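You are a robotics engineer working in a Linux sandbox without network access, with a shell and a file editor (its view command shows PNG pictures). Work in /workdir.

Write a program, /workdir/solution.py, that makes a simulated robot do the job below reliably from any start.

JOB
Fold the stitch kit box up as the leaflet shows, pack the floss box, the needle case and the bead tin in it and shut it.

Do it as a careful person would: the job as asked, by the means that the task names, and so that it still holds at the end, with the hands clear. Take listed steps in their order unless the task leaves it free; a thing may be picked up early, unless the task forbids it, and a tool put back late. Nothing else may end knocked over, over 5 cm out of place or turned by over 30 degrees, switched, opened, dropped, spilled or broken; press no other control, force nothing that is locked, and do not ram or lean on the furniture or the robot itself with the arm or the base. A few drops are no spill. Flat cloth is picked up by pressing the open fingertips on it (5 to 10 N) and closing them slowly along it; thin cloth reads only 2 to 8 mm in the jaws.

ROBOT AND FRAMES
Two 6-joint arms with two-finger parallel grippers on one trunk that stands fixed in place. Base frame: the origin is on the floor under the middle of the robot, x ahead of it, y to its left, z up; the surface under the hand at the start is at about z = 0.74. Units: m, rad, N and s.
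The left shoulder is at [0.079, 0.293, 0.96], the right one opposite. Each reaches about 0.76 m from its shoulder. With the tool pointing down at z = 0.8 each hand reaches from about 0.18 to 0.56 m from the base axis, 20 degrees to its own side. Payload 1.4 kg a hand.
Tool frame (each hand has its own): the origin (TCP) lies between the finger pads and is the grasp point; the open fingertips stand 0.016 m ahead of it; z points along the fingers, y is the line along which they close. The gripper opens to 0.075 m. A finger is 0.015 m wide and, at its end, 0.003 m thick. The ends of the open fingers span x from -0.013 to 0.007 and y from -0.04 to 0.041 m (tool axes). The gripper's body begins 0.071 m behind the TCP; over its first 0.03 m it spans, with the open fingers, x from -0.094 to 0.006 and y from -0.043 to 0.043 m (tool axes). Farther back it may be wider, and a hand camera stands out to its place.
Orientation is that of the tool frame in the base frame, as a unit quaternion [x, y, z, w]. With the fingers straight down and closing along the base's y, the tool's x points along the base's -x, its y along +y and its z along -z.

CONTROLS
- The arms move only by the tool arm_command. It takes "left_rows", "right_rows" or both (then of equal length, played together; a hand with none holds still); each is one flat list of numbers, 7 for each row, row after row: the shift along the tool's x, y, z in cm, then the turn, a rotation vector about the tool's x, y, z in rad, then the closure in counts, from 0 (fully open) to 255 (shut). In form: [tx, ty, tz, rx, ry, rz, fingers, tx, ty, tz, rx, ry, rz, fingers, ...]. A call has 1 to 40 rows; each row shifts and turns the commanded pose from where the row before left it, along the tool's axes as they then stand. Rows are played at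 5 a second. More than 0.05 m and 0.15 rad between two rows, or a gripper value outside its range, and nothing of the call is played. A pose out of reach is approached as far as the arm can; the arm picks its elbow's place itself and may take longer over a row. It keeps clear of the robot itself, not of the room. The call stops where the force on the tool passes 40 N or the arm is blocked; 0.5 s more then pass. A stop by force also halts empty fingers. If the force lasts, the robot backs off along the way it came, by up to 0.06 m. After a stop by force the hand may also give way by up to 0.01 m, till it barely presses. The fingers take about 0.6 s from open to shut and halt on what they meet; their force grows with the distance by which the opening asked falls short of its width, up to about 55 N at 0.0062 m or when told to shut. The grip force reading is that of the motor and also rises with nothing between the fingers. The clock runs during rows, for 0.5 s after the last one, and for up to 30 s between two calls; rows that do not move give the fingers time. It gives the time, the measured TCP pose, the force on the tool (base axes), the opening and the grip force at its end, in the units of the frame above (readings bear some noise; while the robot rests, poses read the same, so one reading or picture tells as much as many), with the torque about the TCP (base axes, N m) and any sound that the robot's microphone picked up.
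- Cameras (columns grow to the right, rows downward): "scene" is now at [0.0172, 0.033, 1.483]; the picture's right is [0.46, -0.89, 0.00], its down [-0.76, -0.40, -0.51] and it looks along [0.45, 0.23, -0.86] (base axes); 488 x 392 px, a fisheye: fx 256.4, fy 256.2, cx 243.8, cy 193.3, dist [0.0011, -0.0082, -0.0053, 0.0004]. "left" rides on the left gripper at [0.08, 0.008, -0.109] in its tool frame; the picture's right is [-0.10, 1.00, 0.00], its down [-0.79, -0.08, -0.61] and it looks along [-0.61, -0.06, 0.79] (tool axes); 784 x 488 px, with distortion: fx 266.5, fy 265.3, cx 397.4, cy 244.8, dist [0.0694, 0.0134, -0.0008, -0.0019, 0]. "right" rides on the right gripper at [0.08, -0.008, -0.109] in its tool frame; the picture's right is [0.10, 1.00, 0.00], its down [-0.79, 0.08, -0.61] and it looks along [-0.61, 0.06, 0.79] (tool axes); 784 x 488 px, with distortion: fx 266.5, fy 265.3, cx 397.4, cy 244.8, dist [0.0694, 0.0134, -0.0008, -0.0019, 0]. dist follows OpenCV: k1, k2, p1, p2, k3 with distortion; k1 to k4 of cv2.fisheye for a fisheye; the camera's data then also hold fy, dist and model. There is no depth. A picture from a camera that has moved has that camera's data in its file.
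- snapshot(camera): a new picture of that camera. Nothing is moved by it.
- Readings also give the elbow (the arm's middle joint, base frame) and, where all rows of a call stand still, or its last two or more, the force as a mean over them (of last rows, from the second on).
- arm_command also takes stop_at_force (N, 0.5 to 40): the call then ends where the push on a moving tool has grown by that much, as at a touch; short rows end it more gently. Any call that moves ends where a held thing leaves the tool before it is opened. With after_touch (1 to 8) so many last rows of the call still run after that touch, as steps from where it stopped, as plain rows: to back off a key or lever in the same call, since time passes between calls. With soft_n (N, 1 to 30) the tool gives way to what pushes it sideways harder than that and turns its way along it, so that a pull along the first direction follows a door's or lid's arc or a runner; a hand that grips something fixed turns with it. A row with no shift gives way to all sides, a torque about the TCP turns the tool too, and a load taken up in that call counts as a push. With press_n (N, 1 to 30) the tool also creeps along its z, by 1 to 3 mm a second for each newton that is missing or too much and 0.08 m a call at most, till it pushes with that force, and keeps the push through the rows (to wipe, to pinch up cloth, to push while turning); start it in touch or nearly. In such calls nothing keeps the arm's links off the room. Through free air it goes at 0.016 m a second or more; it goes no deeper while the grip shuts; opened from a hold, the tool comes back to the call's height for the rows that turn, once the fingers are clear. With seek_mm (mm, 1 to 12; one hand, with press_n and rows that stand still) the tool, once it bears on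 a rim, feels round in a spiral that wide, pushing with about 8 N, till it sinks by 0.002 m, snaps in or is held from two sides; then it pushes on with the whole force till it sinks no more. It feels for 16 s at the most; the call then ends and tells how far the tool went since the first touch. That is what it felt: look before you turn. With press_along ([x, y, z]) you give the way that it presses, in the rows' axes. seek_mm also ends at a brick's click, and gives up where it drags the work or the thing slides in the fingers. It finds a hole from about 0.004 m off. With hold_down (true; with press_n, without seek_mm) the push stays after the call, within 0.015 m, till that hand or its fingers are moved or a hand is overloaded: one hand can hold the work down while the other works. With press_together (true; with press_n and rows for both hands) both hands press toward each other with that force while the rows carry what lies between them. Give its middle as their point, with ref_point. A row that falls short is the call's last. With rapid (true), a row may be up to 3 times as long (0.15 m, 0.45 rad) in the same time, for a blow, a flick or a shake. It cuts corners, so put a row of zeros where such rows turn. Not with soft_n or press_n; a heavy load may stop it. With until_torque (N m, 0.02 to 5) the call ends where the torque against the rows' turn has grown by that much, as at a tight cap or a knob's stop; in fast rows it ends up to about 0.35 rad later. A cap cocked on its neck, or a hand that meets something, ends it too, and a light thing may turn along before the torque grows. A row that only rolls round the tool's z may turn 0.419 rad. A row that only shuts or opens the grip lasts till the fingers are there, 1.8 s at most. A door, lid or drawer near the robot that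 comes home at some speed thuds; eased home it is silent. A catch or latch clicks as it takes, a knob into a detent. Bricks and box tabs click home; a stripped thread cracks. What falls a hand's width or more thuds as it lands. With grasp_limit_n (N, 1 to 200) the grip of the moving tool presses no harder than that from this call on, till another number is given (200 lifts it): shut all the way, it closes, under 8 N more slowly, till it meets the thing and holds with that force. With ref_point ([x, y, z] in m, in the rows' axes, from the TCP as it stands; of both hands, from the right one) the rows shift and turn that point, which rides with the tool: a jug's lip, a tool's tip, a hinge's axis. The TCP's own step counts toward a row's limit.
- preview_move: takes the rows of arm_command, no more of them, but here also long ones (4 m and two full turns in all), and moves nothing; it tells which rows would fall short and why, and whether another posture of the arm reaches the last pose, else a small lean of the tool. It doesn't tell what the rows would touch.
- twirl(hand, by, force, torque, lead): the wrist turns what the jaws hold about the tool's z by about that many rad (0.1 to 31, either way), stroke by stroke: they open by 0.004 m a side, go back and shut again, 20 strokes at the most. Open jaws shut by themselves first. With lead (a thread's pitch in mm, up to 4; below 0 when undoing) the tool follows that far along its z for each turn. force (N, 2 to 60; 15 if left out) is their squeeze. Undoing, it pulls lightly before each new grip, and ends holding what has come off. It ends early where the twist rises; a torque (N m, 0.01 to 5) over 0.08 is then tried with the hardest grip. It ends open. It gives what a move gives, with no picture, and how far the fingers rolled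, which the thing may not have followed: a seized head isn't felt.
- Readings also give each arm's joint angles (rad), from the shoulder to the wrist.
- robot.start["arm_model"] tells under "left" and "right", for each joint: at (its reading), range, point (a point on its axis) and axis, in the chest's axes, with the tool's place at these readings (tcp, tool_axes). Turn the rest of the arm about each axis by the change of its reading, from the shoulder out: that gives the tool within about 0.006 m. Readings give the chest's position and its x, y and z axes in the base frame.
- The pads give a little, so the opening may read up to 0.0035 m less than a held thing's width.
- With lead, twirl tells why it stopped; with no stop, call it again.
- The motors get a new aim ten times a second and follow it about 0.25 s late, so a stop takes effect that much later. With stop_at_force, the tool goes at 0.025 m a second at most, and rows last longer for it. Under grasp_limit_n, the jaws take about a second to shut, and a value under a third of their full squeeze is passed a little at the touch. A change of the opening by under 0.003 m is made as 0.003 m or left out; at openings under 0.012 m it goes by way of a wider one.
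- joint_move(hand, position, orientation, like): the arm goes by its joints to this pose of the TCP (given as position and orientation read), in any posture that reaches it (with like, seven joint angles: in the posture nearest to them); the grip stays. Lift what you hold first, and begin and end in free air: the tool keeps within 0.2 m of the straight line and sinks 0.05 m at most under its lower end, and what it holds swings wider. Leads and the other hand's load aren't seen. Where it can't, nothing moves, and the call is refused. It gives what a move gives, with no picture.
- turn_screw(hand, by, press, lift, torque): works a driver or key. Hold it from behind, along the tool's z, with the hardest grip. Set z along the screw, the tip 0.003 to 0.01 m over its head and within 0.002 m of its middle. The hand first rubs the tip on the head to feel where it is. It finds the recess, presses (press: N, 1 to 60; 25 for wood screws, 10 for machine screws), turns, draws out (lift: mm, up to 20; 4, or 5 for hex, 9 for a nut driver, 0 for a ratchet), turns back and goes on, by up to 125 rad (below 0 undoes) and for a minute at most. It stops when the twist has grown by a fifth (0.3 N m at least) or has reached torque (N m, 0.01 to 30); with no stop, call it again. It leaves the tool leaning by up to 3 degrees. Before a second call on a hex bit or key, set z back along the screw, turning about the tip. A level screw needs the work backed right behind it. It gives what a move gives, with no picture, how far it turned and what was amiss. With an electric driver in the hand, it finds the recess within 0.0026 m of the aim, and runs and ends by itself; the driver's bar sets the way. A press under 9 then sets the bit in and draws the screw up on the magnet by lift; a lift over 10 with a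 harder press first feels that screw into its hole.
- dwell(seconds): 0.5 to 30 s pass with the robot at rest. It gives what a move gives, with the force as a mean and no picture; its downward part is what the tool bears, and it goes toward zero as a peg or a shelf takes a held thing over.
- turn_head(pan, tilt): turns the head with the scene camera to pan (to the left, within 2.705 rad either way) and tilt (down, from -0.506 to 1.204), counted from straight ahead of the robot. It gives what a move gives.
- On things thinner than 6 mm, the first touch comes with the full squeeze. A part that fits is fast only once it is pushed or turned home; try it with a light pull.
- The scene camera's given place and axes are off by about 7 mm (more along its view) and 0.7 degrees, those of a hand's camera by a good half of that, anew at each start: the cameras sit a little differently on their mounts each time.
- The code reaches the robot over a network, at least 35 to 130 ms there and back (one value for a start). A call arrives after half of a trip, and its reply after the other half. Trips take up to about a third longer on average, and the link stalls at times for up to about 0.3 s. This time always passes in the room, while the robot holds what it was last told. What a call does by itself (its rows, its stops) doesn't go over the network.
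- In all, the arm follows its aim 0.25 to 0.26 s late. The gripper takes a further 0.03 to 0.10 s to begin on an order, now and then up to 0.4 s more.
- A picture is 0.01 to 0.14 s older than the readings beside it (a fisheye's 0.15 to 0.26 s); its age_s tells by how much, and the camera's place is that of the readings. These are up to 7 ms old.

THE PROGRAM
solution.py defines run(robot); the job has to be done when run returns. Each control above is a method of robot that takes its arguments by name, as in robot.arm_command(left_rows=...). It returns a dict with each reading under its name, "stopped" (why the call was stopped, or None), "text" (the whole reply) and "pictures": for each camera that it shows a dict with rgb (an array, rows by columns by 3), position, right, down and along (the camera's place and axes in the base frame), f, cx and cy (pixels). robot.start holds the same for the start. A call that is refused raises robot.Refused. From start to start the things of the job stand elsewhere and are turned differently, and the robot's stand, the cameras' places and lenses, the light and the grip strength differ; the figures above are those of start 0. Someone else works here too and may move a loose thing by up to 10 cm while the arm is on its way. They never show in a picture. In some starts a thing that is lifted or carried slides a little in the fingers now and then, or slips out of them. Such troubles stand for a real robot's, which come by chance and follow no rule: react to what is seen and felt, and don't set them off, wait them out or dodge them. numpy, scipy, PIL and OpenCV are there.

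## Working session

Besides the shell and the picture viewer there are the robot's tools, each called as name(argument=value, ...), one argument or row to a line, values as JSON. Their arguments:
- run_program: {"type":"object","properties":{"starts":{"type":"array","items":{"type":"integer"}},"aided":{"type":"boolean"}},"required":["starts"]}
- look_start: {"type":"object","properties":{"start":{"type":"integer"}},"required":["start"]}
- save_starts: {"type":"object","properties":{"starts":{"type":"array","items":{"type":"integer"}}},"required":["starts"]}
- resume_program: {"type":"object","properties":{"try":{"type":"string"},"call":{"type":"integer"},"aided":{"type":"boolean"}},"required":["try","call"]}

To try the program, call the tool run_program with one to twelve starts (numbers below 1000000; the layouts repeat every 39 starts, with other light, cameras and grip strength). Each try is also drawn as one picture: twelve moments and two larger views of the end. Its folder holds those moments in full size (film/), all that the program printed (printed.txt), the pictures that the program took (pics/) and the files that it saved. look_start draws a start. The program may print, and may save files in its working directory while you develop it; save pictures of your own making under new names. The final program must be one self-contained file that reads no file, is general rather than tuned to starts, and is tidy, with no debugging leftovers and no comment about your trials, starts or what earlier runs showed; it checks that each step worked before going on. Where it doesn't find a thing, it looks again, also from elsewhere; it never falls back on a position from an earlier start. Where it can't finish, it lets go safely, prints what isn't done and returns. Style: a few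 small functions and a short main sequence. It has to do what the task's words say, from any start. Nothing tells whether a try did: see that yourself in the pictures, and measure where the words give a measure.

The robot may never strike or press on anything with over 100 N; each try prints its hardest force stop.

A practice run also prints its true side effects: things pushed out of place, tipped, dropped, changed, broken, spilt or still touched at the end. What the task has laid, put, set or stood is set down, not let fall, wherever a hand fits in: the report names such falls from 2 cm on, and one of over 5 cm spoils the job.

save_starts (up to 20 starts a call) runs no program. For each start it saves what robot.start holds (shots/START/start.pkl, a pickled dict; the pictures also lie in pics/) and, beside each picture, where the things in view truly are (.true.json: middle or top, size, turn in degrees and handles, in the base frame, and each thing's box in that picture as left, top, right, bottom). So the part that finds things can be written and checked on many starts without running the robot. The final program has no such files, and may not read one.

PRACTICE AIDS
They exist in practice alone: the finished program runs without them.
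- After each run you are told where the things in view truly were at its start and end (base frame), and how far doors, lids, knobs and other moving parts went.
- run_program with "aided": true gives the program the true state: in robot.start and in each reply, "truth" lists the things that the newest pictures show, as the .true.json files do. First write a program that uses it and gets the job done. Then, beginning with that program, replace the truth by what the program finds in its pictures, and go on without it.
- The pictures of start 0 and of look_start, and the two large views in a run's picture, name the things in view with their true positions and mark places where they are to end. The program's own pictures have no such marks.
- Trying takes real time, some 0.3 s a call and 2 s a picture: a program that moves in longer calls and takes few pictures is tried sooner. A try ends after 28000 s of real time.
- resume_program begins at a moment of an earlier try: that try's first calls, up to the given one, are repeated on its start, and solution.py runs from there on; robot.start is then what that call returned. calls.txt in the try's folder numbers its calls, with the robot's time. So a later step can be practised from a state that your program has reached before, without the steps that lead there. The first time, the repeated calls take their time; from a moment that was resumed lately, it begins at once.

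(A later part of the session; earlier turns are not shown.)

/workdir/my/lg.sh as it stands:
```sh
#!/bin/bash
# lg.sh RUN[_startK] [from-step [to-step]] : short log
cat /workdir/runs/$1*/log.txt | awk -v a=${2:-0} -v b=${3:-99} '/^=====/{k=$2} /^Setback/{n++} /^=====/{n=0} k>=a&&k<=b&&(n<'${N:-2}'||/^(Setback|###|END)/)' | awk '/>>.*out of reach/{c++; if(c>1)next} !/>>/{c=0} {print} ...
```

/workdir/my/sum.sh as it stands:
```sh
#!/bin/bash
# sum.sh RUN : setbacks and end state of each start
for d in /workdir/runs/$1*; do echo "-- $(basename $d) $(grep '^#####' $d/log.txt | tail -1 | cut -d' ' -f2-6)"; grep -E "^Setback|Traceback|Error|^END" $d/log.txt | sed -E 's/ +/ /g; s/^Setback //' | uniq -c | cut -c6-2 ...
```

run_program(
  starts=[5,9,10,28,29,34,23,0],
  aided=true,
)

```text
start 5: the program ran to its end; ended at 354 s after 162 calls; force stops 0; side effects: none; picture: runs/058_start5/film.png
truly, at the start (base frame, m): stitch kit box middle [0.474, 0.173, 0.741], turned 39.0 degrees; floss box middle [0.518, -0.09, 0.75], turned 1.0 degrees; stitch kit box inside top [0.473, 0.175, 0.743], turned 39.0 degrees; needle case middle [0.69, 0.023, 0.748], turned 82.0 degrees; bead tin middle [0.361, -0.033, 0.749], turned -153.0 degrees; stitch kit box left back ear middle [0.328, 0.177, 0.741], turned to 0.0 degrees (shut 90.0, open 0.0); stitch kit box back wall middle [0.414, 0.248, 0.741], turned to -0.0 degrees (shut 90.0, open 0.0); stitch kit box left lid wing middle [0.277, 0.257, 0.741], turned to 0.0 degrees (shut 90.0, open 0.0); stitch kit box lid middle [0.357, 0.318, 0.741], turned to -0.0 degrees (shut 90.0, open 0.0); stitch kit box left side middle [0.388, 0.103, 0.741], turned to 0.0 degrees (shut 90.0, open 0.0); stitch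 kit box lid flap middle [0.302, 0.384, 0.741], turned to 0.0 degrees (shut 90.0, open 0.0); stitch kit box right back ear middle [0.5, 0.317, 0.741], turned to 0.0 degrees (shut 90.0, open 0.0); stitch kit box right lid wing middle [0.432, 0.383, 0.741], turned to 0.0 degrees (shut 90.0, open 0.0); stitch kit box right side middle [0.56, 0.243, 0.741], turned to -0.0 degrees (shut 90.0, open 0.0); stitch kit box left front ear middle [0.45, 0.028, 0.741], turned to -0.0 degrees (shut 90.0, open 0.0); stitch kit box front wall middle [0.535, 0.099, 0.741], turned to -0.0 degrees (shut 90.0, open 0.0)
truly, at the end (base frame, m): stitch kit box middle [0.471, 0.001, 0.742], turned 83.0 degrees; floss box middle [0.52, -0.342, 0.75], turned -6.0 degrees; stitch kit box inside top [0.47, 0.001, 0.743], turned 83.0 degrees; needle case middle [0.489, -0.282, 0.748], turned 4.0 degrees; bead tin middle [0.391, -0.342, 0.749], turned 158.0 degrees; stitch kit box right back ear middle [0.39, 0.115, 0.759], turned to 0.1 degrees (shut 90.0, open 0.0); stitch kit box right lid wing middle [0.296, 0.124, 0.741], turned to 0.0 degrees (shut 90.0, open 0.0); stitch kit box left back ear middle [0.366, -0.079, 0.765], turned to -9.5 degrees (shut 90.0, open 0.0); stitch kit box left lid wing middle [0.271, -0.075, 0.741], turned to -0.0 degrees (shut 90.0, open 0.0); stitch kit box left side middle [0.46, -0.087, 0.766], turned to 85.4 degrees (shut 90.0, open 0.0); stitch kit box right side middle [0.484, 0.103, 0.759], turned to 47.5 degrees (shut 90.0, open 0.0); stitch kit box lid middle [0.287, 0.024, 0.741], turned to -0.2 degrees (shut 90.0, open 0.0); stitch kit box back wall middle [0.376, 0.013, 0.742], turned to 0.1 degrees (shut 90.0, open 0.0); stitch kit box left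 front ear middle [0.556, -0.104, 0.765], turned to -9.5 degrees (shut 90.0, open 0.0); stitch kit box lid flap middle [0.201, 0.035, 0.741], turned to 0.0 degrees (shut 90.0, open 0.0); stitch kit box right front ear middle [0.581, 0.09, 0.759], turned to 0.2 degrees (shut 90.0, open 0.0)
truly, parts that move: stitch kit box left back ear turns from 90 (shut) to 0 (open) degrees: 0 at the start, -23.8 to 0.2 on the way, -9.5 at the end; stitch kit box back wall turns from 90 (shut) to 0 (open) degrees: -0 at the start, -0 to 0.2 on the way, 0.1 at the end; stitch kit box left lid wing turns from 90 (shut) to 0 (open) degrees: 0 at the start, 0 to 0 on the way, -0 at the end; stitch kit box lid turns from 90 (shut) to 0 (open) degrees: -0 at the start, -0.3 to -0 on the way, -0.2 at the end; stitch kit box left side turns from 90 (shut) to 0 (open) degrees: 0 at the start, 0 to 144.8 on the way, 85.4 at the end; stitch kit box lid flap turns from 90 (shut) to 0 (open) degrees: 0 at the start, 0 to 0 on the way, 0 at the end; stitch kit box right back ear turns from 90 (shut) to 0 (open) degrees: 0 at the start, 0 to 0.2 on the way, 0.1 at the end; stitch kit box right lid wing turns from 90 (shut) to 0 (open) degrees: 0 at the start, 0 to 0.1 on the way, 0 at the end

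start 9: the program ran to its end; ended at 648 s after 289 calls; force stops 0; side effects: none; picture: runs/058_start9/film.png
truly, at the start (base frame, m): stitch kit box middle [0.367, 0.091, 0.741], turned 5.0 degrees; floss box middle [0.341, -0.247, 0.75], turned 162.0 degrees; stitch kit box inside top [0.367, 0.093, 0.743], turned 5.0 degrees; needle case middle [0.264, -0.377, 0.748], turned 103.0 degrees; bead tin middle [0.438, -0.185, 0.749], turned 46.0 degrees; stitch kit box left side middle [0.257, 0.081, 0.741], turned to 0.0 degrees (shut 90.0, open 0.0); stitch kit box front wall middle [0.376, -0.004, 0.741], turned to -0.0 degrees (shut 90.0, open 0.0); stitch kit box back wall middle [0.359, 0.186, 0.741], turned to -0.0 degrees (shut 90.0, open 0.0); stitch kit box left front ear middle [0.266, -0.016, 0.741], turned to -0.0 degrees (shut 90.0, open 0.0); stitch kit box left back ear middle [0.249, 0.176, 0.741], turned to 0.0 degrees (shut 90.0, open 0.0); stitch kit box wall top middle [0.378, -0.032, 0.741], turned to -0.0 degrees (shut 90.0, open 0.0); stitch kit box inner wall middle [0.381, -0.058, 0.741], turned to 0.0 degrees (shut 90.0, open 0.0); stitch kit box right side middle [0.477, 0.101, 0.741], turned to 0.0 degrees (shut 90.0, open 0.0); stitch kit box right front ear middle [0.486, 0.004, 0.741], turned to -0.0 degrees (shut 90.0, open 0.0); stitch kit box right back ear middle [0.469, 0.196, 0.741], turned to 0.0 degrees (shut 90.0, open 0.0); stitch kit box lid middle [0.351, 0.277, 0.741], turned to 0.0 degrees (shut 90.0, open 0.0)
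truly, at the end (base frame, m): stitch kit box middle [0.401, -0.009, 0.741], turned 11.0 degrees; stitch kit box inside top [0.4, -0.008, 0.743], turned 11.0 degrees; stitch kit box wall top middle [0.413, -0.077, 0.79], turned to 84.0 degrees (shut 90.0, open 0.0); stitch kit box front wall middle [0.414, -0.08, 0.766], turned to 89.4 degrees (shut 90.0, open 0.0); stitch kit box inner wall middle [0.413, -0.073, 0.767], turned to 95.1 degrees (shut 90.0, open 0.0); stitch kit box back wall middle [0.387, 0.062, 0.766], turned to 87.4 degrees (shut 90.0, open 0.0); stitch kit box lid flap middle [0.412, -0.068, 0.769], turned to 86.6 degrees (shut 90.0, open 0.0); stitch kit box left back ear middle [0.33, 0.047, 0.765], turned to 89.6 degrees (shut 90.0, open 0.0); stitch kit box right back ear middle [0.447, 0.069, 0.766], turned to 89.4 degrees (shut 90.0, open 0.0); stitch kit box left side middle [0.316, -0.025, 0.766], turned to 90.0 degrees (shut 90.0, open 0.0); stitch kit box left lid wing middle [0.319, -0.02, 0.771], turned to 87.9 degrees (shut 90.0, open 0.0); stitch kit box lid middle [0.399, -0.002, 0.789], turned to 93.1 degrees (shut 90.0, open 0.0); stitch kit box right lid wing middle [0.48, 0.01, 0.771], turned to 92.4 degrees (shut 90.0, open 0.0); stitch kit box right side middle [0.486, 0.007, 0.766], turned to 89.9 degrees (shut 90.0, open 0.0); leaflet middle [0.726, 0.087, 0.873], turned -102.0 degrees
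truly, parts that move: stitch kit box left side turns from 90 (shut) to 0 (open) degrees: 0 at the start, 0 to 160.1 on the way, 90 at the end; stitch kit box front wall turns from 90 (shut) to 0 (open) degrees: -0 at the start, -0 to 90.5 on the way, 89.4 at the end; stitch kit box back wall turns from 90 (shut) to 0 (open) degrees: -0 at the start, -1 to 90.6 on the way, 87.4 at the end; stitch kit box left front ear turns from 90 (shut) to 0 (open) degrees: -0 at the start, -76.2 to 142.7 on the way, 89.6 at the end; stitch kit box left back ear turns from 90 (shut) to 0 (open) degrees: 0 at the start, -76.2 to 172 on the way, 89.6 at the end; stitch kit box wall top turns from 90 (shut) to 0 (open) degrees: -0 at the start, -0 to 97.4 on the way, 84 at the end; stitch kit box inner wall turns from 90 (shut) to 0 (open) degrees: 0 at the start, 0 to 109.5 on the way, 95.1 at the end; stitch kit box right side turns from 90 (shut) to 0 (open) degrees: 0 at the start, 0 to 160 on the way, 89.9 at the end

start 10: the program ran to its end; ended at 304 s after 142 calls; force stops 0; side effects: none; picture: runs/058_start10/film.png
truly, at the start (base frame, m): stitch kit box middle [0.488, 0.161, 0.741], turned 20.0 degrees; floss box middle [0.42, -0.067, 0.75], turned -179.0 degrees; stitch kit box inside top [0.487, 0.162, 0.743], turned 20.0 degrees; needle case middle [0.658, 0.004, 0.748], turned 132.0 degrees; bead tin middle [0.672, -0.085, 0.749], turned -88.0 degrees; stitch kit box left side middle [0.383, 0.123, 0.741], turned to 0.0 degrees (shut 90.0, open 0.0); stitch kit box left back ear middle [0.351, 0.213, 0.741], turned to 0.0 degrees (shut 90.0, open 0.0); stitch kit box left front ear middle [0.416, 0.032, 0.741], turned to -0.0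 degrees (shut 90.0, open 0.0); stitch kit box left lid wing middle [0.329, 0.305, 0.741], turned to 0.0 degrees (shut 90.0, open 0.0); stitch kit box back wall middle [0.455, 0.251, 0.741], turned to -0.0 degrees (shut 90.0, open 0.0); stitch kit box front wall middle [0.52, 0.07, 0.741], turned to -0.0 degrees (shut 90.0, open 0.0); stitch kit box lid middle [0.425, 0.336, 0.741], turned to -0.0 degrees (shut 90.0, open 0.0); stitch kit box wall top middle [0.529, 0.045, 0.741], turned to -0.0 degrees (shut 90.0, open 0.0); stitch kit box inner wall middle [0.538, 0.019, 0.741], turned to 0.0 degrees (shut 90.0, open 0.0); stitch kit box right side middle [0.592, 0.198, 0.741], turned to 0.0 degrees (shut 90.0, open 0.0); stitch kit box right back ear middle [0.559, 0.288, 0.741], turned to 0.0 degrees (shut 90.0, open 0.0)
truly, at the end (base frame, m): stitch kit box middle [0.47, -0.007, 0.742], turned 88.0 degrees; floss box middle [0.523, -0.353, 0.75], turned 173.0 degrees; stitch kit box inside top [0.469, -0.007, 0.743], turned 88.0 degrees; needle case middle [0.415, -0.354, 0.748], turned 173.0 degrees; bead tin middle [0.446, -0.281, 0.749], turned -104.0 degrees; stitch kit box left back ear middle [0.372, -0.096, 0.765], turned to -8.5 degrees (shut 90.0, open 0.0); stitch kit box right back ear middle [0.379, 0.098, 0.76], turned to 0.0 degrees (shut 90.0, open 0.0); stitch kit box left lid wing middle [0.277, -0.1, 0.741], turned to 0.0 degrees (shut 90.0, open 0.0); stitch kit box right lid wing middle [0.285, 0.1, 0.741], turned to 0.1 degrees (shut 90.0, open 0.0); stitch kit box left side middle [0.467, -0.096, 0.766], turned to 84.7 degrees (shut 90.0, open 0.0); stitch kit box right side middle [0.474, 0.095, 0.76], turned to 50.0 degrees (shut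 90.0, open 0.0); stitch kit box back wall middle [0.375, -0.003, 0.742], turned to 0.2 degrees (shut 90.0, open 0.0); stitch kit box lid middle [0.284, 0.0, 0.741], turned to -0.6 degrees (shut 90.0, open 0.0); stitch kit box left front ear middle [0.564, -0.104, 0.765], turned to -8.5 degrees (shut 90.0, open 0.0); stitch kit box right front ear middle [0.572, 0.091, 0.76], turned to 0.1 degrees (shut 90.0, open 0.0); stitch kit box lid flap middle [0.198, 0.003, 0.741], turned to 0.0 degrees (shut 90.0, open 0.0)
truly, parts that move: stitch kit box left side turns from 90 (shut) to 0 (open) degrees: 0 at the start, 0 to 144.1 on the way, 84.7 at the end; stitch kit box left back ear turns from 90 (shut) to 0 (open) degrees: 0 at the start, -22.1 to 0.2 on the way, -8.5 at the end; stitch kit box left front ear turns from 90 (shut) to 0 (open) degrees: -0 at the start, -22.1 to 0.2 on the way, -8.5 at the end; stitch kit box left lid wing turns from 90 (shut) to 0 (open) degrees: 0 at the start, 0 to 0 on the way, 0 at the end; stitch kit box back wall turns from 90 (shut) to 0 (open) degrees: -0 at the start, -0 to 0.5 on the way, 0.2 at the end; stitch kit box front wall turns from 90 (shut) to 0 (open) degrees: -0 at the start, -0 to 0.2 on the way, 0.1 at the end; stitch kit box lid turns from 90 (shut) to 0 (open) degrees: -0 at the start, -0.6 to -0 on the way, -0.6 at the end; stitch kit box wall top turns from 90 (shut) to 0 (open) degrees: -0 at the start, -0 to -0 on the way, -0 at the end

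start 28: the program ran to its end; ended at 106 s after 59 calls; force stops 0; side effects: none; picture: runs/058_start28/film.png
truly, at the start (base frame, m): stitch kit box middle [0.363, 0.304, 0.741], turned -178.0 degrees; floss box middle [0.354, -0.146, 0.75], turned -149.0 degrees; stitch kit box inside top [0.363, 0.302, 0.743], turned -178.0 degrees; needle case middle [0.633, -0.051, 0.748], turned 33.0 degrees; bead tin middle [0.376, -0.031, 0.749], turned -89.0 degrees; stitch kit box back wall middle [0.366, 0.208, 0.741], turned to -0.0 degrees (shut 90.0, open 0.0); stitch kit box right back ear middle [0.256, 0.205, 0.741], turned to 0.0 degrees (shut 90.0, open 0.0); stitch kit box right side middle [0.253, 0.3, 0.741], turned to 0.0 degrees (shut 90.0, open 0.0); stitch kit box lid middle [0.369, 0.118, 0.741], turned to 0.0 degrees (shut 90.0, open 0.0); stitch kit box right lid wing middle [0.269, 0.112, 0.741], turned to 0.0 degrees (shut 90.0, open 0.0); stitch kit box left back ear middle [0.477, 0.212, 0.741], turned to 0.0 degrees (shut 90.0, open 0.0); stitch kit box front wall middle [0.36, 0.399, 0.741], turned to -0.0 degrees (shut 90.0, open 0.0); stitch kit box right front ear middle [0.25, 0.398, 0.741], turned to -0.0 degrees (shut 90.0, open 0.0); stitch kit box left side middle [0.474, 0.307, 0.741], turned to 0.0 degrees (shut 90.0, open 0.0); stitch kit box wall top middle [0.36, 0.427, 0.741], turned to -0.0 degrees (shut 90.0, open 0.0); stitch kit box left lid wing middle [0.469, 0.118, 0.741], turned to 0.0 degrees (shut 90.0, open 0.0)
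truly, at the end (base frame, m): stitch kit box middle [0.363, 0.304, 0.741], turned -178.0 degrees; floss box middle [0.331, -0.341, 0.75], turned 172.0 degrees; stitch kit box inside top [0.363, 0.302, 0.743], turned -178.0 degrees; needle case middle [0.633, -0.051, 0.748], turned 33.0 degrees; bead tin middle [0.513, -0.339, 0.749], turned -135.0 degrees; stitch kit box back wall middle [0.366, 0.208, 0.741], turned to -0.0 degrees (shut 90.0, open 0.0); stitch kit box right side middle [0.253, 0.3, 0.741], turned to 0.0 degrees (shut 90.0, open 0.0); stitch kit box right back ear middle [0.256, 0.205, 0.741], turned to 0.0 degrees (shut 90.0, open 0.0); stitch kit box front wall middle [0.36, 0.399, 0.741], turned to -0.0 degrees (shut 90.0, open 0.0); stitch kit box lid middle [0.369, 0.118, 0.741], turned to 0.0 degrees (shut 90.0, open 0.0); stitch kit box left side middle [0.474, 0.307, 0.741], turned to 0.0 degrees (shut 90.0, open 0.0); stitch kit box left back ear middle [0.477, 0.212, 0.741], turned to 0.0 degrees (shut 90.0, open 0.0); stitch kit box right front ear middle [0.25, 0.398, 0.741], turned to -0.0 degrees (shut 90.0, open 0.0); stitch kit box right lid wing middle [0.269, 0.112, 0.741], turned to 0.0 degrees (shut 90.0, open 0.0); stitch kit box wall top middle [0.36, 0.427, 0.741], turned to -0.0 degrees (shut 90.0, open 0.0); stitch kit box inner wall middle [0.359, 0.454, 0.741], turned to 0.0 degrees (shut 90.0, open 0.0)
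truly, parts that move: stitch kit box back wall turns from 90 (shut) to 0 (open) degrees: -0 at the start, -0 to -0 on the way, -0 at the end; stitch kit box right back ear turns from 90 (shut) to 0 (open) degrees: 0 at the start, 0 to 0 on the way, 0 at the end; stitch kit box right side turns from 90 (shut) to 0 (open) degrees: 0 at the start, 0 to 0 on the way, 0 at the end; stitch kit box lid turns from 90 (shut) to 0 (open) degrees: 0 at the start, 0 to 0 on the way, 0 at the end; stitch kit box right lid wing turns from 90 (shut) to 0 (open) degrees: 0 at the start, 0 to 0 on the way, 0 at the end; stitch kit box left back ear turns from 90 (shut) to 0 (open) degrees: 0 at the start, 0 to 0 on the way, 0 at the end; stitch kit box front wall turns from 90 (shut) to 0 (open) degrees: -0 at the start, -0 to -0 on the way, -0 at the end; stitch kit box right front ear turns from 90 (shut) to 0 (open) degrees: -0 at the start, -0 to -0 on the way, -0 at the end

start 29: the program ran to its end; ended at 705 s after 358 calls; force stops 0; side effects: hw box lid is still touched; picture: runs/058_start29/film.png
truly, at the start (base frame, m): stitch kit box middle [0.35, 0.064, 0.741], turned -142.0 degrees; floss box middle [0.269, -0.297, 0.75], turned 59.0 degrees; stitch kit box inside top [0.351, 0.063, 0.743], turned -142.0 degrees; needle case middle [0.456, -0.246, 0.748], turned 178.0 degrees; bead tin middle [0.281, -0.165, 0.749], turned 53.0 degrees; stitch kit box right side middle [0.263, -0.004, 0.741], turned to 0.0 degrees (shut 90.0, open 0.0); stitch kit box right front ear middle [0.203, 0.073, 0.741], turned to -0.0 degrees (shut 90.0, open 0.0); stitch kit box right back ear middle [0.321, -0.079, 0.741], turned to 0.0 degrees (shut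 90.0, open 0.0); stitch kit box front wall middle [0.291, 0.14, 0.741], turned to -0.0 degrees (shut 90.0, open 0.0); stitch kit box right lid wing middle [0.387, -0.147, 0.741], turned to 0.0 degrees (shut 90.0, open 0.0); stitch kit box wall top middle [0.274, 0.161, 0.741], turned to -0.0 degrees (shut 90.0, open 0.0); stitch kit box back wall middle [0.409, -0.011, 0.741], turned to -0.0 degrees (shut 90.0, open 0.0); stitch kit box inner wall middle [0.258, 0.183, 0.741], turned to 0.0 degrees (shut 90.0, open 0.0); stitch kit box left side middle [0.437, 0.132, 0.741], turned to 0.0 degrees (shut 90.0, open 0.0); stitch kit box left front ear middle [0.377, 0.209, 0.741], turned to -0.0 degrees (shut 90.0, open 0.0); stitch kit box lid middle [0.465, -0.083, 0.741], turned to 0.0 degrees (shut 90.0, open 0.0)
truly, at the end (base frame, m): stitch kit box middle [0.425, 0.012, 0.745], turned 38.0 degrees; floss box middle [0.332, -0.374, 0.75], turned -13.0 degrees; stitch kit box inside top [0.424, 0.014, 0.747], turned 38.0 degrees; needle case middle [0.508, -0.369, 0.748], turned 172.0 degrees; bead tin middle [0.42, -0.445, 0.749], turned 1.0 degrees; stitch kit box lid flap middle [0.303, 0.169, 0.886], turned to -0.9 degrees (shut 90.0, open 0.0); stitch kit box right lid wing middle [0.409, 0.196, 0.815], turned to -0.2 degrees (shut 90.0, open 0.0); stitch kit box lid middle [0.331, 0.133, 0.813], turned to 39.6 degrees (shut 90.0, open 0.0); stitch kit box right back ear middle [0.433, 0.1, 0.766], turned to 101.7 degrees (shut 90.0, open 0.0); stitch kit box back wall middle [0.367, 0.087, 0.749], turned to 21.2 degrees (shut 90.0, open 0.0); stitch kit box left lid wing middle [0.251, 0.073, 0.815], turned to 0.1 degrees (shut 90.0, open 0.0); stitch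 kit box left back ear middle [0.338, 0.028, 0.765], turned to 97.0 degrees (shut 90.0, open 0.0); stitch kit box right side middle [0.492, 0.067, 0.769], turned to 89.7 degrees (shut 90.0, open 0.0); stitch kit box left side middle [0.356, -0.039, 0.769], turned to 91.5 degrees (shut 90.0, open 0.0); stitch kit box wall top middle [0.465, -0.04, 0.797], turned to 79.1 degrees (shut 90.0, open 0.0); stitch kit box front wall middle [0.468, -0.043, 0.773], turned to 89.5 degrees (shut 90.0, open 0.0)
truly, parts that move: stitch kit box right side turns from 90 (shut) to 0 (open) degrees: 0 at the start, 0 to 143.8 on the way, 89.7 at the end; stitch kit box right front ear turns from 90 (shut) to 0 (open) degrees: -0 at the start, -21.4 to 148.1 on the way, 89.6 at the end; stitch kit box right back ear turns from 90 (shut) to 0 (open) degrees: 0 at the start, -21.3 to 172 on the way, 101.7 at the end; stitch kit box front wall turns from 90 (shut) to 0 (open) degrees: -0 at the start, -0.1 to 90.6 on the way, 89.5 at the end; stitch kit box right lid wing turns from 90 (shut) to 0 (open) degrees: 0 at the start, -0.3 to 10.6 on the way, -0.2 at the end; stitch kit box wall top turns from 90 (shut) to 0 (open) degrees: -0 at the start, -0 to 97.5 on the way, 79.1 at the end; stitch kit box back wall turns from 90 (shut) to 0 (open) degrees: -0 at the start, -1 to 55.2 on the way, 21.2 at the end; stitch kit box inner wall turns from 90 (shut) to 0 (open) degrees: 0 at the start, 0 to 109.6 on the way, 99.9 at the end

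start 34: the program ran to its end; ended at 641 s after 297 calls; force stops 0; side effects: none; picture: runs/058_start34/film.png
truly, at the start (base frame, m): stitch kit box middle [0.414, 0.286, 0.741], turned -1.0 degrees; floss box middle [0.624, -0.072, 0.75], turned 100.0 degrees; stitch kit box inside top [0.414, 0.288, 0.743], turned -1.0 degrees; needle case middle [0.372, -0.207, 0.748], turned -139.0 degrees; bead tin middle [0.49, 0.059, 0.749], turned -122.0 degrees; stitch kit box left side middle [0.304, 0.288, 0.741], turned to 0.0 degrees (shut 90.0, open 0.0); stitch kit box back wall middle [0.416, 0.382, 0.741], turned to -0.0 degrees (shut 90.0, open 0.0); stitch kit box left back ear middle [0.306, 0.383, 0.741], turned to 0.0 degrees (shut 90.0, open 0.0); stitch kit box front wall middle [0.413, 0.19, 0.741], turned to -0.0 degrees (shut 90.0, open 0.0); stitch kit box left front ear middle [0.302, 0.191, 0.741], turned to -0.0 degrees (shut 90.0, open 0.0); stitch kit box right side middle [0.525, 0.284, 0.741], turned to 0.0 degrees (shut 90.0, open 0.0); stitch kit box wall top middle [0.412, 0.163, 0.741], turned to -0.0 degrees (shut 90.0, open 0.0); stitch kit box lid middle [0.418, 0.472, 0.741], turned to 0.0 degrees (shut 90.0, open 0.0); stitch kit box right back ear middle [0.527, 0.379, 0.741], turned to 0.0 degrees (shut 90.0, open 0.0); stitch kit box left lid wing middle [0.318, 0.477, 0.741], turned to 0.0 degrees (shut 90.0, open 0.0); stitch kit box inner wall middle [0.411, 0.136, 0.741], turned to 0.0 degrees (shut 90.0, open 0.0)
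truly, at the end (base frame, m): stitch kit box middle [0.396, 0.008, 0.741], turned 11.0 degrees; stitch kit box inside top [0.396, 0.01, 0.743], turned 11.0 degrees; stitch kit box back wall middle [0.382, 0.079, 0.766], turned to 87.4 degrees (shut 90.0, open 0.0); stitch kit box wall top middle [0.409, -0.059, 0.79], turned to 83.8 degrees (shut 90.0, open 0.0); stitch kit box left back ear middle [0.325, 0.064, 0.765], turned to 89.5 degrees (shut 90.0, open 0.0); stitch kit box front wall middle [0.409, -0.063, 0.766], turned to 89.4 degrees (shut 90.0, open 0.0); stitch kit box right back ear middle [0.442, 0.086, 0.765], turned to 89.5 degrees (shut 90.0, open 0.0); stitch kit box inner wall middle [0.408, -0.056, 0.767], turned to 95.3 degrees (shut 90.0, open 0.0); stitch kit box lid flap middle [0.407, -0.051, 0.77], turned to 86.9 degrees (shut 90.0, open 0.0); stitch kit box lid middle [0.395, 0.015, 0.789], turned to 92.7 degrees (shut 90.0, open 0.0); stitch kit box left side middle [0.311, -0.008, 0.766], turned to 90.5 degrees (shut 90.0, open 0.0); stitch kit box left lid wing middle [0.315, -0.003, 0.771], turned to 91.3 degrees (shut 90.0, open 0.0); stitch kit box right lid wing middle [0.475, 0.027, 0.771], turned to 92.8 degrees (shut 90.0, open 0.0); stitch kit box right side middle [0.481, 0.024, 0.766], turned to 90.2 degrees (shut 90.0, open 0.0); leaflet middle [0.733, 0.308, 0.873], turned -109.0 degrees
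truly, parts that move: stitch kit box left side turns from 90 (shut) to 0 (open) degrees: 0 at the start, 0 to 160 on the way, 90.5 at the end; stitch kit box back wall turns from 90 (shut) to 0 (open) degrees: -0 at the start, -1 to 90.5 on the way, 87.4 at the end; stitch kit box left back ear turns from 90 (shut) to 0 (open) degrees: 0 at the start, -75.6 to 172 on the way, 89.5 at the end; stitch kit box front wall turns from 90 (shut) to 0 (open) degrees: -0 at the start, -0 to 91.5 on the way, 89.4 at the end; stitch kit box left front ear turns from 90 (shut) to 0 (open) degrees: -0 at the start, -73.6 to 150.8 on the way, 89.6 at the end; stitch kit box right side turns from 90 (shut) to 0 (open) degrees: 0 at the start, 0 to 147.9 on the way, 90.2 at the end; stitch kit box wall top turns from 90 (shut) to 0 (open) degrees: -0 at the start, -0 to 98.7 on the way, 83.8 at the end; stitch kit box lid turns from 90 (shut) to 0 (open) degrees: 0 at the start, -1.5 to 92.7 on the way, 92.7 at the end

start 23: the program ran to its end; ended at 330 s after 153 calls; force stops 0; side effects: none; picture: runs/058_start23/film.png
truly, at the start (base frame, m): stitch kit box middle [0.386, -0.004, 0.741], turned -24.0 degrees; floss box middle [0.481, -0.32, 0.75], turned 116.0 degrees; stitch kit box inside top [0.387, -0.003, 0.743], turned -24.0 degrees; needle case middle [0.355, -0.272, 0.748], turned 93.0 degrees; bead tin middle [0.571, -0.189, 0.749], turned 32.0 degrees; stitch kit box left side middle [0.285, 0.041, 0.741], turned to 0.0 degrees (shut 90.0, open 0.0); stitch kit box left back ear middle [0.324, 0.128, 0.741], turned to 0.0 degrees (shut 90.0, open 0.0); stitch kit box left front ear middle [0.246, -0.048, 0.741], turned to -0.0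 degrees (shut 90.0, open 0.0); stitch kit box inner wall middle [0.326, -0.141, 0.741], turned to 0.0 degrees (shut 90.0, open 0.0); stitch kit box back wall middle [0.425, 0.084, 0.741], turned to -0.0 degrees (shut 90.0, open 0.0); stitch kit box front wall middle [0.348, -0.092, 0.741], turned to -0.0 degrees (shut 90.0, open 0.0); stitch kit box wall top middle [0.336, -0.117, 0.741], turned to -0.0 degrees (shut 90.0, open 0.0); stitch kit box left lid wing middle [0.371, 0.209, 0.741], turned to 0.0 degrees (shut 90.0, open 0.0); stitch kit box right front ear middle [0.448, -0.138, 0.741], turned to -0.0 degrees (shut 90.0, open 0.0); stitch kit box lid middle [0.462, 0.166, 0.741], turned to -0.0 degrees (shut 90.0, open 0.0); stitch kit box right side middle [0.488, -0.049, 0.741], turned to 0.0 degrees (shut 90.0, open 0.0)
truly, at the end (base frame, m): stitch kit box middle [0.474, 0.01, 0.741], turned 92.0 degrees; floss box middle [0.481, -0.32, 0.75], turned 116.0 degrees; stitch kit box inside top [0.472, 0.01, 0.743], turned 92.0 degrees; needle case middle [0.503, -0.433, 0.748], turned -18.0 degrees; bead tin middle [0.446, -0.469, 0.749], turned -6.0 degrees; stitch kit box right back ear middle [0.375, 0.106, 0.762], turned to 0.1 degrees (shut 90.0, open 0.0); stitch kit box left back ear middle [0.389, -0.096, 0.767], turned to -41.8 degrees (shut 90.0, open 0.0); stitch kit box right lid wing middle [0.281, 0.103, 0.742], turned to 0.2 degrees (shut 90.0, open 0.0); stitch kit box left lid wing middle [0.288, -0.097, 0.742], turned to 0.0 degrees (shut 90.0, open 0.0); stitch kit box right side middle [0.47, 0.109, 0.762], turned to 56.6 degrees (shut 90.0, open 0.0); stitch kit box left side middle [0.476, -0.075, 0.766], turned to 94.8 degrees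 (shut 90.0, open 0.0); stitch kit box back wall middle [0.378, 0.006, 0.742], turned to 0.0 degrees (shut 90.0, open 0.0); stitch kit box lid middle [0.287, 0.003, 0.742], turned to -0.0 degrees (shut 90.0, open 0.0); stitch kit box right front ear middle [0.567, 0.113, 0.762], turned to 0.3 degrees (shut 90.0, open 0.0); stitch kit box left front ear middle [0.569, -0.089, 0.767], turned to -37.1 degrees (shut 90.0, open 0.0); stitch kit box lid flap middle [0.201, 0.0, 0.741], turned to -0.0 degrees (shut 90.0, open 0.0)
truly, parts that move: stitch kit box left side turns from 90 (shut) to 0 (open) degrees: 0 at the start, 0 to 159.4 on the way, 94.8 at the end; stitch kit box left back ear turns from 90 (shut) to 0 (open) degrees: 0 at the start, -74.2 to 0.2 on the way, -41.8 at the end; stitch kit box left front ear turns from 90 (shut) to 0 (open) degrees: -0 at the start, -66.4 to 0.1 on the way, -37.1 at the end; stitch kit box inner wall turns from 90 (shut) to 0 (open) degrees: 0 at the start, 0 to 0.2 on the way, 0.2 at the end; stitch kit box back wall turns from 90 (shut) to 0 (open) degrees: -0 at the start, -0 to 0.7 on the way, 0 at the end; stitch kit box front wall turns from 90 (shut) to 0 (open) degrees: -0 at the start, -0 to 0.3 on the way, 0.1 at the end; stitch kit box wall top turns from 90 (shut) to 0 (open) degrees: -0 at the start, -0.2 to -0 on the way, -0.1 at the end; stitch kit box left lid wing turns from 90 (shut) to 0 (open) degrees: 0 at the start, 0 to 0 on the way, 0 at the end

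start 0: the program ran to its end; ended at 286 s after 141 calls; force stops 1, the hardest at 40 N; side effects: none; picture: runs/058_start0/film.png
truly, at the start (base frame, m): stitch kit box middle [0.4, 0.207, 0.741], turned 4.0 degrees; floss box middle [0.424, -0.243, 0.75], turned 23.0 degrees; stitch kit box inside top [0.4, 0.209, 0.743], turned 4.0 degrees; needle case middle [0.5, -0.041, 0.748], turned -158.0 degrees; bead tin middle [0.31, -0.041, 0.749], turned 11.0 degrees; stitch kit box left side middle [0.289, 0.2, 0.741], turned to 0.0 degrees (shut 90.0, open 0.0); stitch kit box front wall middle [0.406, 0.112, 0.741], turned to -0.0 degrees (shut 90.0, open 0.0); stitch kit box left front ear middle [0.296, 0.103, 0.741], turned to -0.0 degrees (shut 90.0, open 0.0); stitch kit box wall top middle [0.408, 0.085, 0.741], turned to -0.0 degrees (shut 90.0, open 0.0); stitch kit box inner wall middle [0.41, 0.058, 0.741], turned to 0.0 degrees (shut 90.0, open 0.0); stitch kit box back wall middle [0.393, 0.303, 0.741], turned to -0.0 degrees (shut 90.0, open 0.0); stitch kit box left back ear middle [0.283, 0.295, 0.741], turned to 0.0 degrees (shut 90.0, open 0.0); stitch kit box right side middle [0.51, 0.215, 0.741], turned to 0.0 degrees (shut 90.0, open 0.0); stitch kit box right front ear middle [0.517, 0.118, 0.741], turned to -0.0 degrees (shut 90.0, open 0.0); stitch kit box right back ear middle [0.503, 0.31, 0.741], turned to 0.0 degrees (shut 90.0, open 0.0); stitch kit box lid middle [0.387, 0.393, 0.741], turned to 0.0 degrees (shut 90.0, open 0.0)
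truly, at the end (base frame, m): stitch kit box middle [0.381, 0.005, 0.741], turned 89.0 degrees; floss box middle [0.331, -0.373, 0.75], turned -14.0 degrees; stitch kit box inside top [0.38, 0.005, 0.743], turned 89.0 degrees; needle case middle [0.415, -0.294, 0.748], turned -178.0 degrees; stitch kit box right back ear middle [0.295, 0.109, 0.767], turned to -41.9 degrees (shut 90.0, open 0.0); stitch kit box left back ear middle [0.291, -0.096, 0.767], turned to -41.5 degrees (shut 90.0, open 0.0); stitch kit box right side middle [0.383, 0.089, 0.766], turned to 94.6 degrees (shut 90.0, open 0.0); stitch kit box left side middle [0.38, -0.08, 0.766], turned to 94.3 degrees (shut 90.0, open 0.0); stitch kit box right front ear middle [0.474, 0.106, 0.767], turned to -39.8 degrees (shut 90.0, open 0.0); stitch kit box left front ear middle [0.47, -0.101, 0.767], turned to -41.3 degrees (shut 90.0, open 0.0); stitch kit box right lid wing middle [0.194, 0.108, 0.742], turned to 0.1 degrees (shut 90.0, open 0.0); stitch kit box left lid wing middle [0.19, -0.092, 0.742], turned to 0.0 degrees (shut 90.0, open 0.0); stitch kit box back wall middle [0.286, 0.006, 0.742], turned to 0.0 degrees (shut 90.0, open 0.0); stitch kit box lid middle [0.195, 0.008, 0.742], turned to -0.0 degrees (shut 90.0, open 0.0); stitch kit box front wall middle [0.477, 0.003, 0.742], turned to 0.0 degrees (shut 90.0, open 0.0); stitch kit box wall top middle [0.504, 0.003, 0.742], turned to -0.0 degrees (shut 90.0, open 0.0)
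truly, parts that move: stitch kit box left side turns from 90 (shut) to 0 (open) degrees: 0 at the start, 0 to 159.8 on the way, 94.3 at the end; stitch kit box front wall turns from 90 (shut) to 0 (open) degrees: -0 at the start, -0 to 0.1 on the way, 0 at the end; stitch kit box left front ear turns from 90 (shut) to 0 (open) degrees: -0 at the start, -74.8 to 0.2 on the way, -41.3 at the end; stitch kit box wall top turns from 90 (shut) to 0 (open) degrees: -0 at the start, -0 to -0 on the way, -0 at the end; stitch kit box inner wall turns from 90 (shut) to 0 (open) degrees: 0 at the start, 0 to 0 on the way, -0 at the end; stitch kit box back wall turns from 90 (shut) to 0 (open) degrees: -0 at the start, -0.1 to 0.2 on the way, 0 at the end; stitch kit box left back ear turns from 90 (shut) to 0 (open) degrees: 0 at the start, -75.1 to 0.2 on the way, -41.5 at the end; stitch kit box right side turns from 90 (shut) to 0 (open) degrees: 0 at the start, 0 to 159.7 on the way, 94.6 at the end
```

```bash
cd /workdir; my/sum.sh 058
```

```text
-- 058_start0 3 call 137 t277 False
 1 (fold up the right side): the finger slips off the side
 2 (fold up the right side): the side springs back
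 1 (fold up the right side): stopped in row 9 (left hand): the force on the tool passed its limit at 40 N (the readings are from after the stop); the commanded pose is now the measured one
 1 END box[381. 5. 1.] 89 t0 LS94 LFE-41 LBE-42 RS95 RFE-40 RBE-42 f[ 331 -373 10]-14 n[ 415 -294 8]2 b[ 509 -372 9]-44?
-- 058_start10 3 call 138 t295 False
 2 (fold up the right side): the finger slips off the side
 2 (fold up the right side): the side springs back
 1 END box[470. -7. 2.] 88 t0 LS85 LFE-8 LBE-8 RS50 f[ 523 -353 10]-7 n[ 415 -354 8]-7 b[ 446 -281 9]76
-- 058_start23 3 call 149 t321 False
 1 (make room): the needle case is not in the fingers
 2 (fold up the left side): the finger slips off the side
 4 (fold up the right side): the finger slips off the side
 1 END box[474. 10. 1.] 92 t0 LS95 LFE-37 LBE-42 RS57 f[ 481 -320 10]-64 n[ 503 -433 8]-18? b[ 446 -469 9]-6
-- 058_start28 1 call 55 t98 False
 4 (make room): the needle case is not where it was
 1 END box[363. 304. 1.] -178 t0 f[ 331 -341 10]-8 n[633 -51 8]33 b[ 513 -339 9]45
-- 058_start29 10 call 353 t696 False
 2 (fold up the back): the back springs flat
 1 (fold up the back): the box is not seen where it was
 4 (fold in the right wing): the wing is not in the fingers
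 1 END box[425. 12. 5.] 38 t3 WT79.1 IW99.9? BW21 LID40 LBE97 RBE102 f[ 332 -374 10]-13 n[ 508 -369 8]-8 b[ 420 -445 9]1
-- 058_start34 16 call 293 t634 True
 1 END box[396. 8. 1.] 11 t0 WT83.8 IW95.3 BW87 LID93 FL87 LLW91 RLW93 fuv[-35 30 13]2? nuv[ -4 -26 11]-2? buv[37 30 12]16?
-- 058_start5 3 call 158 t346 False
 1 (fold up the left side): the side springs back
 4 (fold up the right side): the side springs back
 1 END box[471. 1. 2.] 83 t0 LS85 LFE-10 LBE-10 RS48 f[ 520 -342 10]-6 n[ 489 -282 8]4 b[ 391 -342 9]-22
-- 058_start9 16 call 285 t640 True
 1 END box[401. -9. 1.] 11 t0 WT84.0 IW95.1 BW87 LID93 FL87 LLW88 RLW92 fuv[-30 28 13]0? nuv[ 4 -27 11]0? buv[42 27 12]26?
```

```bash
cd /workdir; cp solution.py my/sol_058.py; my/lg.sh 058_start0 3 3; N=1 my/lg.sh 058_start10 2 3; N=1 my/lg.sh 058_start23 2 3;  N=1 my/lg.sh 058_start5 2 3; python3 - <<'E'
import cv2
im=cv2.imread('/workdir/runs/058_start9/film.png'); print(im.shape); h=im.shape[0]; cv2.imwrite('/workdir/my/a.png',cv2.resize(im[int(h*.55):],None,fx=.75,fy=.75,interpolation=cv2.INTER_AREA))
E
```

```text
===== 3 fold up the right side
 79 look n114 [382.5 3.3 88.9] r[1 4 0 -2 -1 -1] | box[381 0 1] 89 LS95
 82 look n134 [381.2 3.2 88.9] l[3 6 -2 -1 1 2] | box[381 0 1] 89 LS95
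 83 in t159 l[102.1 1.3 0.9] F[-13 -4 -4] w61 r[-21.3 3.6 2.6] F[6 -1 -19] | box[381 0 1] 89 LS95
 84 up t164 l[68.6 0.6 38.6] F[-5 3 1] w61 r[-21.4 3.6 2.6] F[6 -1 -19] | box[381 0 1] 89 LS95 RS74
Setback (fold up the right side): the finger slips off the side
 89 look n254 [384.2 4.4 88.6] share 0.69 | box[381 0 1] 89 LS95 RS47
 92 look n52 [382.7 4.1 88.8] r[2 3 1 -2 0 -1] | box[381 0 1] 89 LS95 RS47
 95 look n42 [384.3 -5.6 88.3] l[0 14 -1 -3 0 1] | box[381 0 1] 89 LS94 RS47
 96 in t188 l[66.6 -6.6 3.9] F[-7 -2 -3] w60 r[-21.1 -0.9 3.5] F[8 0 -21] | box[381 0 1] 89 LS94 RS79
 97 up t193 l[65.8 -7.3 9.7] F[-7 0 6] w60 r[-21.1 -0.8 3.6] F[7 0 -20] | box[381 0 1] 89 LS94 RS83
104 over t208 l[62.7 -4.5 11.1] F[-10 -2 -16] | box[381 0 1] 89 LS94 RS160 RFE-71 RBE-73
110 look n426 [383.9 4.5 88.6] RS40 r[1 0 6 0 -1 -1] l[1 16 -3 -3 1 1] | box[381 0 1] 89 LS94 RS95
Setback (fold up the right side): the side springs back
Setback (fold up the right side): the side springs back
Setback (fold up the right side): stopped in row 9 (left hand): the force on the tool passed its limit at 40 N (the readings are from after the stop)
##### 3 call 137 t277 False box[381 5 1] 89 LS94 RS95
END box[381 5 1] 89 LS94 RS95 f[331 -373 10]-14 n[415 -294 8]2 b[509 -372 9]-44?
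===== 2 fold up the left side
 47 look n141 [484 161.9 20.3] l[-3 0 -1 1 0 0] | box[488 161 1] 20
 48 dragged t100 l[-11.8 37.6 5.7] F[-1 0 -3] | box[477 4 1] 21
 50 look n425 [473.2 6.4 21.8] share 0.93 | box[477 4 1] 21
 52 look n151 [473.9 5.7 21.4] l[-3 1 -1 1 0 0] | box[477 4 1] 21
 53 dragged t110 l[95.4 114.5 2.5] F[-1 7 -5] r[-78.3 -134.5 -2.2] F[6 -9 -6] | box[456 -11 1] 76
 55 look n362 [453.9 -8 77.3] share 0.96 | box[457 -10 2] 77
 57 look n191 [453.6 -8.1 77.4] l[-2 1 -2 0 0 0] | box[457 -10 2] 77
 58 dragged t116 l[109.6 102.6 1.7] F[-1 2 -5] r[-101.6 -105.5 1.9] F[1 -1 -3] | box[470 -6 2] 88
 60 look n375 [466 -3.4 88.5] share 0.97 | box[470 -6 2] 88
 63 look n138 [466.1 -6.2 88.5] l[-1 3 -2 0 0 0] | box[470 -6 2] 88
 66 look n145 [466.3 -6.4 88.8] r[-1 3 -1 1 -2 -2] | box[470 -6 1] 88
 67 in t130 r[-97.6 2 1.8] F[12 -5 -5] w61 l[23.8 7.7 1 ] F[-7 1 -20] | box[470 -6 1] 88
 68 up t135 r[-87.4 1.8 31.2] F[15 -7 -3] w61 l[23.9 7.7 1 ] F[-6 -1 -20] | box[470 -6 1] 88 LS37
 73 over t148 r[-50.9 4 21 ] F[4 -2 -11] | box[470 -6 1] 88 LS143
 79 look n557 [465.2 -4 88.4] l[-2 5 -3 0 0 0] r[-2 4 0 1 -1 -2] | box[470 -6 1] 88 LFE-9 LBE-9
##### 2 call 79 t159 True box[470 -6 1] 88 LFE-9 LBE-9
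===== 3 fold up the right side
 82 look n108 [466.9 -5 89.1] r[-3 4 4 2 -1 -2] | box[470 -6 1] 88 LFE-9 LBE-9
 85 look n139 [466.7 -4.6 88.9] l[-1 3 -3 0 0 0] | box[470 -6 1] 88 LFE-9 LBE-9
 86 in t173 l[99.6 8.9 -0.1] F[-14 -11 -6] w61 r[-19.4 8.9 2.6] F[7 -1 -21] | box[470 -6 1] 88 LFE-9 LBE-9
 87 up t178 l[76.9 8.9 43 ] F[-10 0 -5] w60 r[-19.6 8.9 2.6] F[8 -1 -20] | box[470 -6 1] 88 LFE-9 LBE-9 RS60
Setback (fold up the right side): the finger slips off the side
Setback (fold up the right side): the finger slips off the side
Setback (fold up the right side): the side springs back
Setback (fold up the right side): the side springs back
##### 3 call 138 t295 False box[470 -7 2] 88 LFE-8 LBE-8 RS50
END box[470 -7 2] 88 LFE-8 LBE-8 RS50 f[523 -353 10]-7 n[415 -354 8]-7 b[446 -281 9]76
===== 2 fold up the left side
 40 look n207 [387.6 -4.7 -22.4] l[0 2 -2 0 1 -1] | box[386 -4 1] -24
 41 dragged t84 l[-95 83 3.7] F[3 -2 -2] r[143.5 -83.4 14.3] F[5 3 -9] | box[465 -2 2] 0
 43 look n341 [463.5 0.2 -0.3] share 0.82 | box[461 -2 2] -1
 45 look n112 [461.5 -2.8 -0.1] l[2 4 -6 2 1 -1] | box[461 -2 2] -1
 46 dragged t94 l[91.1 109.7 -0.8] F[-1 3 -3] r[-82.3 -144.9 13.4] F[3 -5 -7] | box[457 -1 2] 79
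 48 look n390 [459.3 2.8 80.1] share 0.97 | box[457 0 2] 79
 50 look n174 [458.7 2.1 80.8] l[2 4 -4 0 1 -1] | box[457 0 2] 79
 51 dragged t100 l[107.7 90.7 1.2] F[-2 -3 -3] r[-109 -105.9 15.2] F[3 -6 -8] | box[474 -2 1] 91
 53 look n379 [480.5 0.8 91.5] share 0.96 | box[474 -2 2] 91
 56 look n127 [477.8 -3.9 92.2] l[4 7 -6 2 1 -1] | box[474 -2 2] 91
 59 look n131 [477 -1.6 92.1] r[5 -3 -3 -4 3 -3] | box[474 -2 1] 91
 60 in t114 r[-95.6 -1.8 1.4] F[7 7 -6] w61 l[21.1 -0.9 1.7] F[-4 2 -21] | box[474 -2 1] 91
 61 up t120 r[-76.7 -1.3 41.1] F[12 -6 -5] w61 l[21.2 -0.9 1.6] F[-5 1 -19] | box[474 -2 1] 91 LS54
Setback (fold up the left side): the finger slips off the side
Setback (fold up the left side): the finger slips off the side
##### 2 call 101 t209 True box[474 2 1] 91 LS95 RS1
===== 3 fold up the right side
104 look n112 [481.2 4.2 92.3] r[1 0 -6 -4 5 -3] | box[474 2 1] 91 LS95 RS1
107 look n158 [480.8 3 92.6] l[7 8 -5 -1 2 -1] | box[474 2 1] 91 LS95 RS1
108 in t223 l[98.7 0 -1 ] F[-12 -4 -4] w60 r[-18.8 -2.3 2.1] F[5 2 -21] | box[474 2 1] 91 LS95
109 up t228 l[52.1 -1 45.9] F[-6 -5 2] w60 r[-18.9 -2.3 2 ] F[6 0 -21] | box[474 2 1] 91 LS95 RS94
Setback (fold up the right side): the finger slips off the side
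Setback (fold up the right side): the finger slips off the side
Setback (fold up the right side): the finger slips off the side
Setback (fold up the right side): the finger slips off the side
##### 3 call 149 t321 False box[473 9 1] 92 LS95 RS57
END box[474 10 1] 92 LS95 RS57 f[481 -320 10]-64 n[503 -433 8]-18? b[446 -469 9]-6
===== 2 fold up the left side
 47 look n140 [472.4 174 39.8] l[0 1 2 -1 2 1] | box[474 173 1] 39
 48 dragged t102 l[-8.1 38.7 8 ] F[-2 -1 -4] | box[482 5 1] 41
 50 look n430 [480.7 8.9 41.3] share 0.93 | box[482 5 1] 41
 52 look n210 [481.3 6.5 41.1] l[-1 3 1 -1 2 1] | box[482 5 1] 41
 53 dragged t111 l[98.9 109.7 2.9] F[-2 3 -4] r[-92 -124.7 5.8] F[2 0 -4] | box[472 -5 1] 82
 55 look n407 [471.5 0.1 82.9] share 0.96 | box[472 -5 2] 82
 58 look n136 [471.6 -4.6 82.7] l[-1 7 -1 -1 2 1] | box[472 -5 2] 82
 61 look n134 [472 -3 82.2] r[0 1 -1 2 -1 2] | box[472 -5 1] 82
 62 in t126 r[-95.9 2.2 2.4] F[14 -7 -6] w60 l[22.2 5.2 2 ] F[-7 -1 -19] | box[472 -5 1] 82
 63 up t131 r[-89.1 1.4 28.9] F[13 0 -1] w61 l[21.4 4.7 2.1] F[-7 -1 -20] | box[472 -4 1] 82 LS32
 66 over t142 r[-61.1 7.7 5.7] F[3 -7 -2] | box[472 -4 1] 82 LS16
 72 look n565 [471.5 -1.4 83.1] LS18 l[-1 10 -2 -1 2 1] r[1 5 2 1 -2 3] | box[472 -5 2] 82 LS16
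Setback (fold up the left side): the side springs back
##### 2 call 92 t195 True box[472 -5 2] 82
===== 3 fold up the right side
 95 look n98 [472.7 -2 82.4] r[-2 2 0 0 -1 3] | box[472 -5 2] 82
 98 look n136 [471.2 -1.7 82.6] l[1 7 -2 -2 2 1] | box[472 -5 1] 82
 99 in t209 l[100.6 4 0.6] F[-7 7 -5] w61 r[-19.4 2 2.5] F[6 0 -18] | box[472 -5 1] 82
100 up t214 l[93 3.8 28.1] F[-11 -1 0] w61 r[-19.4 1.8 2.6] F[7 0 -19] | box[472 -5 1] 82 RS33
104 over t227 l[89.1 -0.2 -2.4] F[-7 -4 -5] | box[472 -5 1] 82 RS70
110 look n505 [471.3 -1.7 82.8] RS59 r[-2 3 0 0 -1 3] l[0 5 0 -2 2 1] | box[473 -6 1] 82 RS56
Setback (fold up the right side): the side springs back
Setback (fold up the right side): the side springs back
Setback (fold up the right side): the side springs back
Setback (fold up the right side): the side springs back
##### 3 call 158 t346 False box[471 1 2] 83 RS48
END box[471 1 2] 83 RS48 f[520 -342 10]-6 n[489 -282 8]4 b[391 -342 9]-22
(1000, 1280, 3)
```

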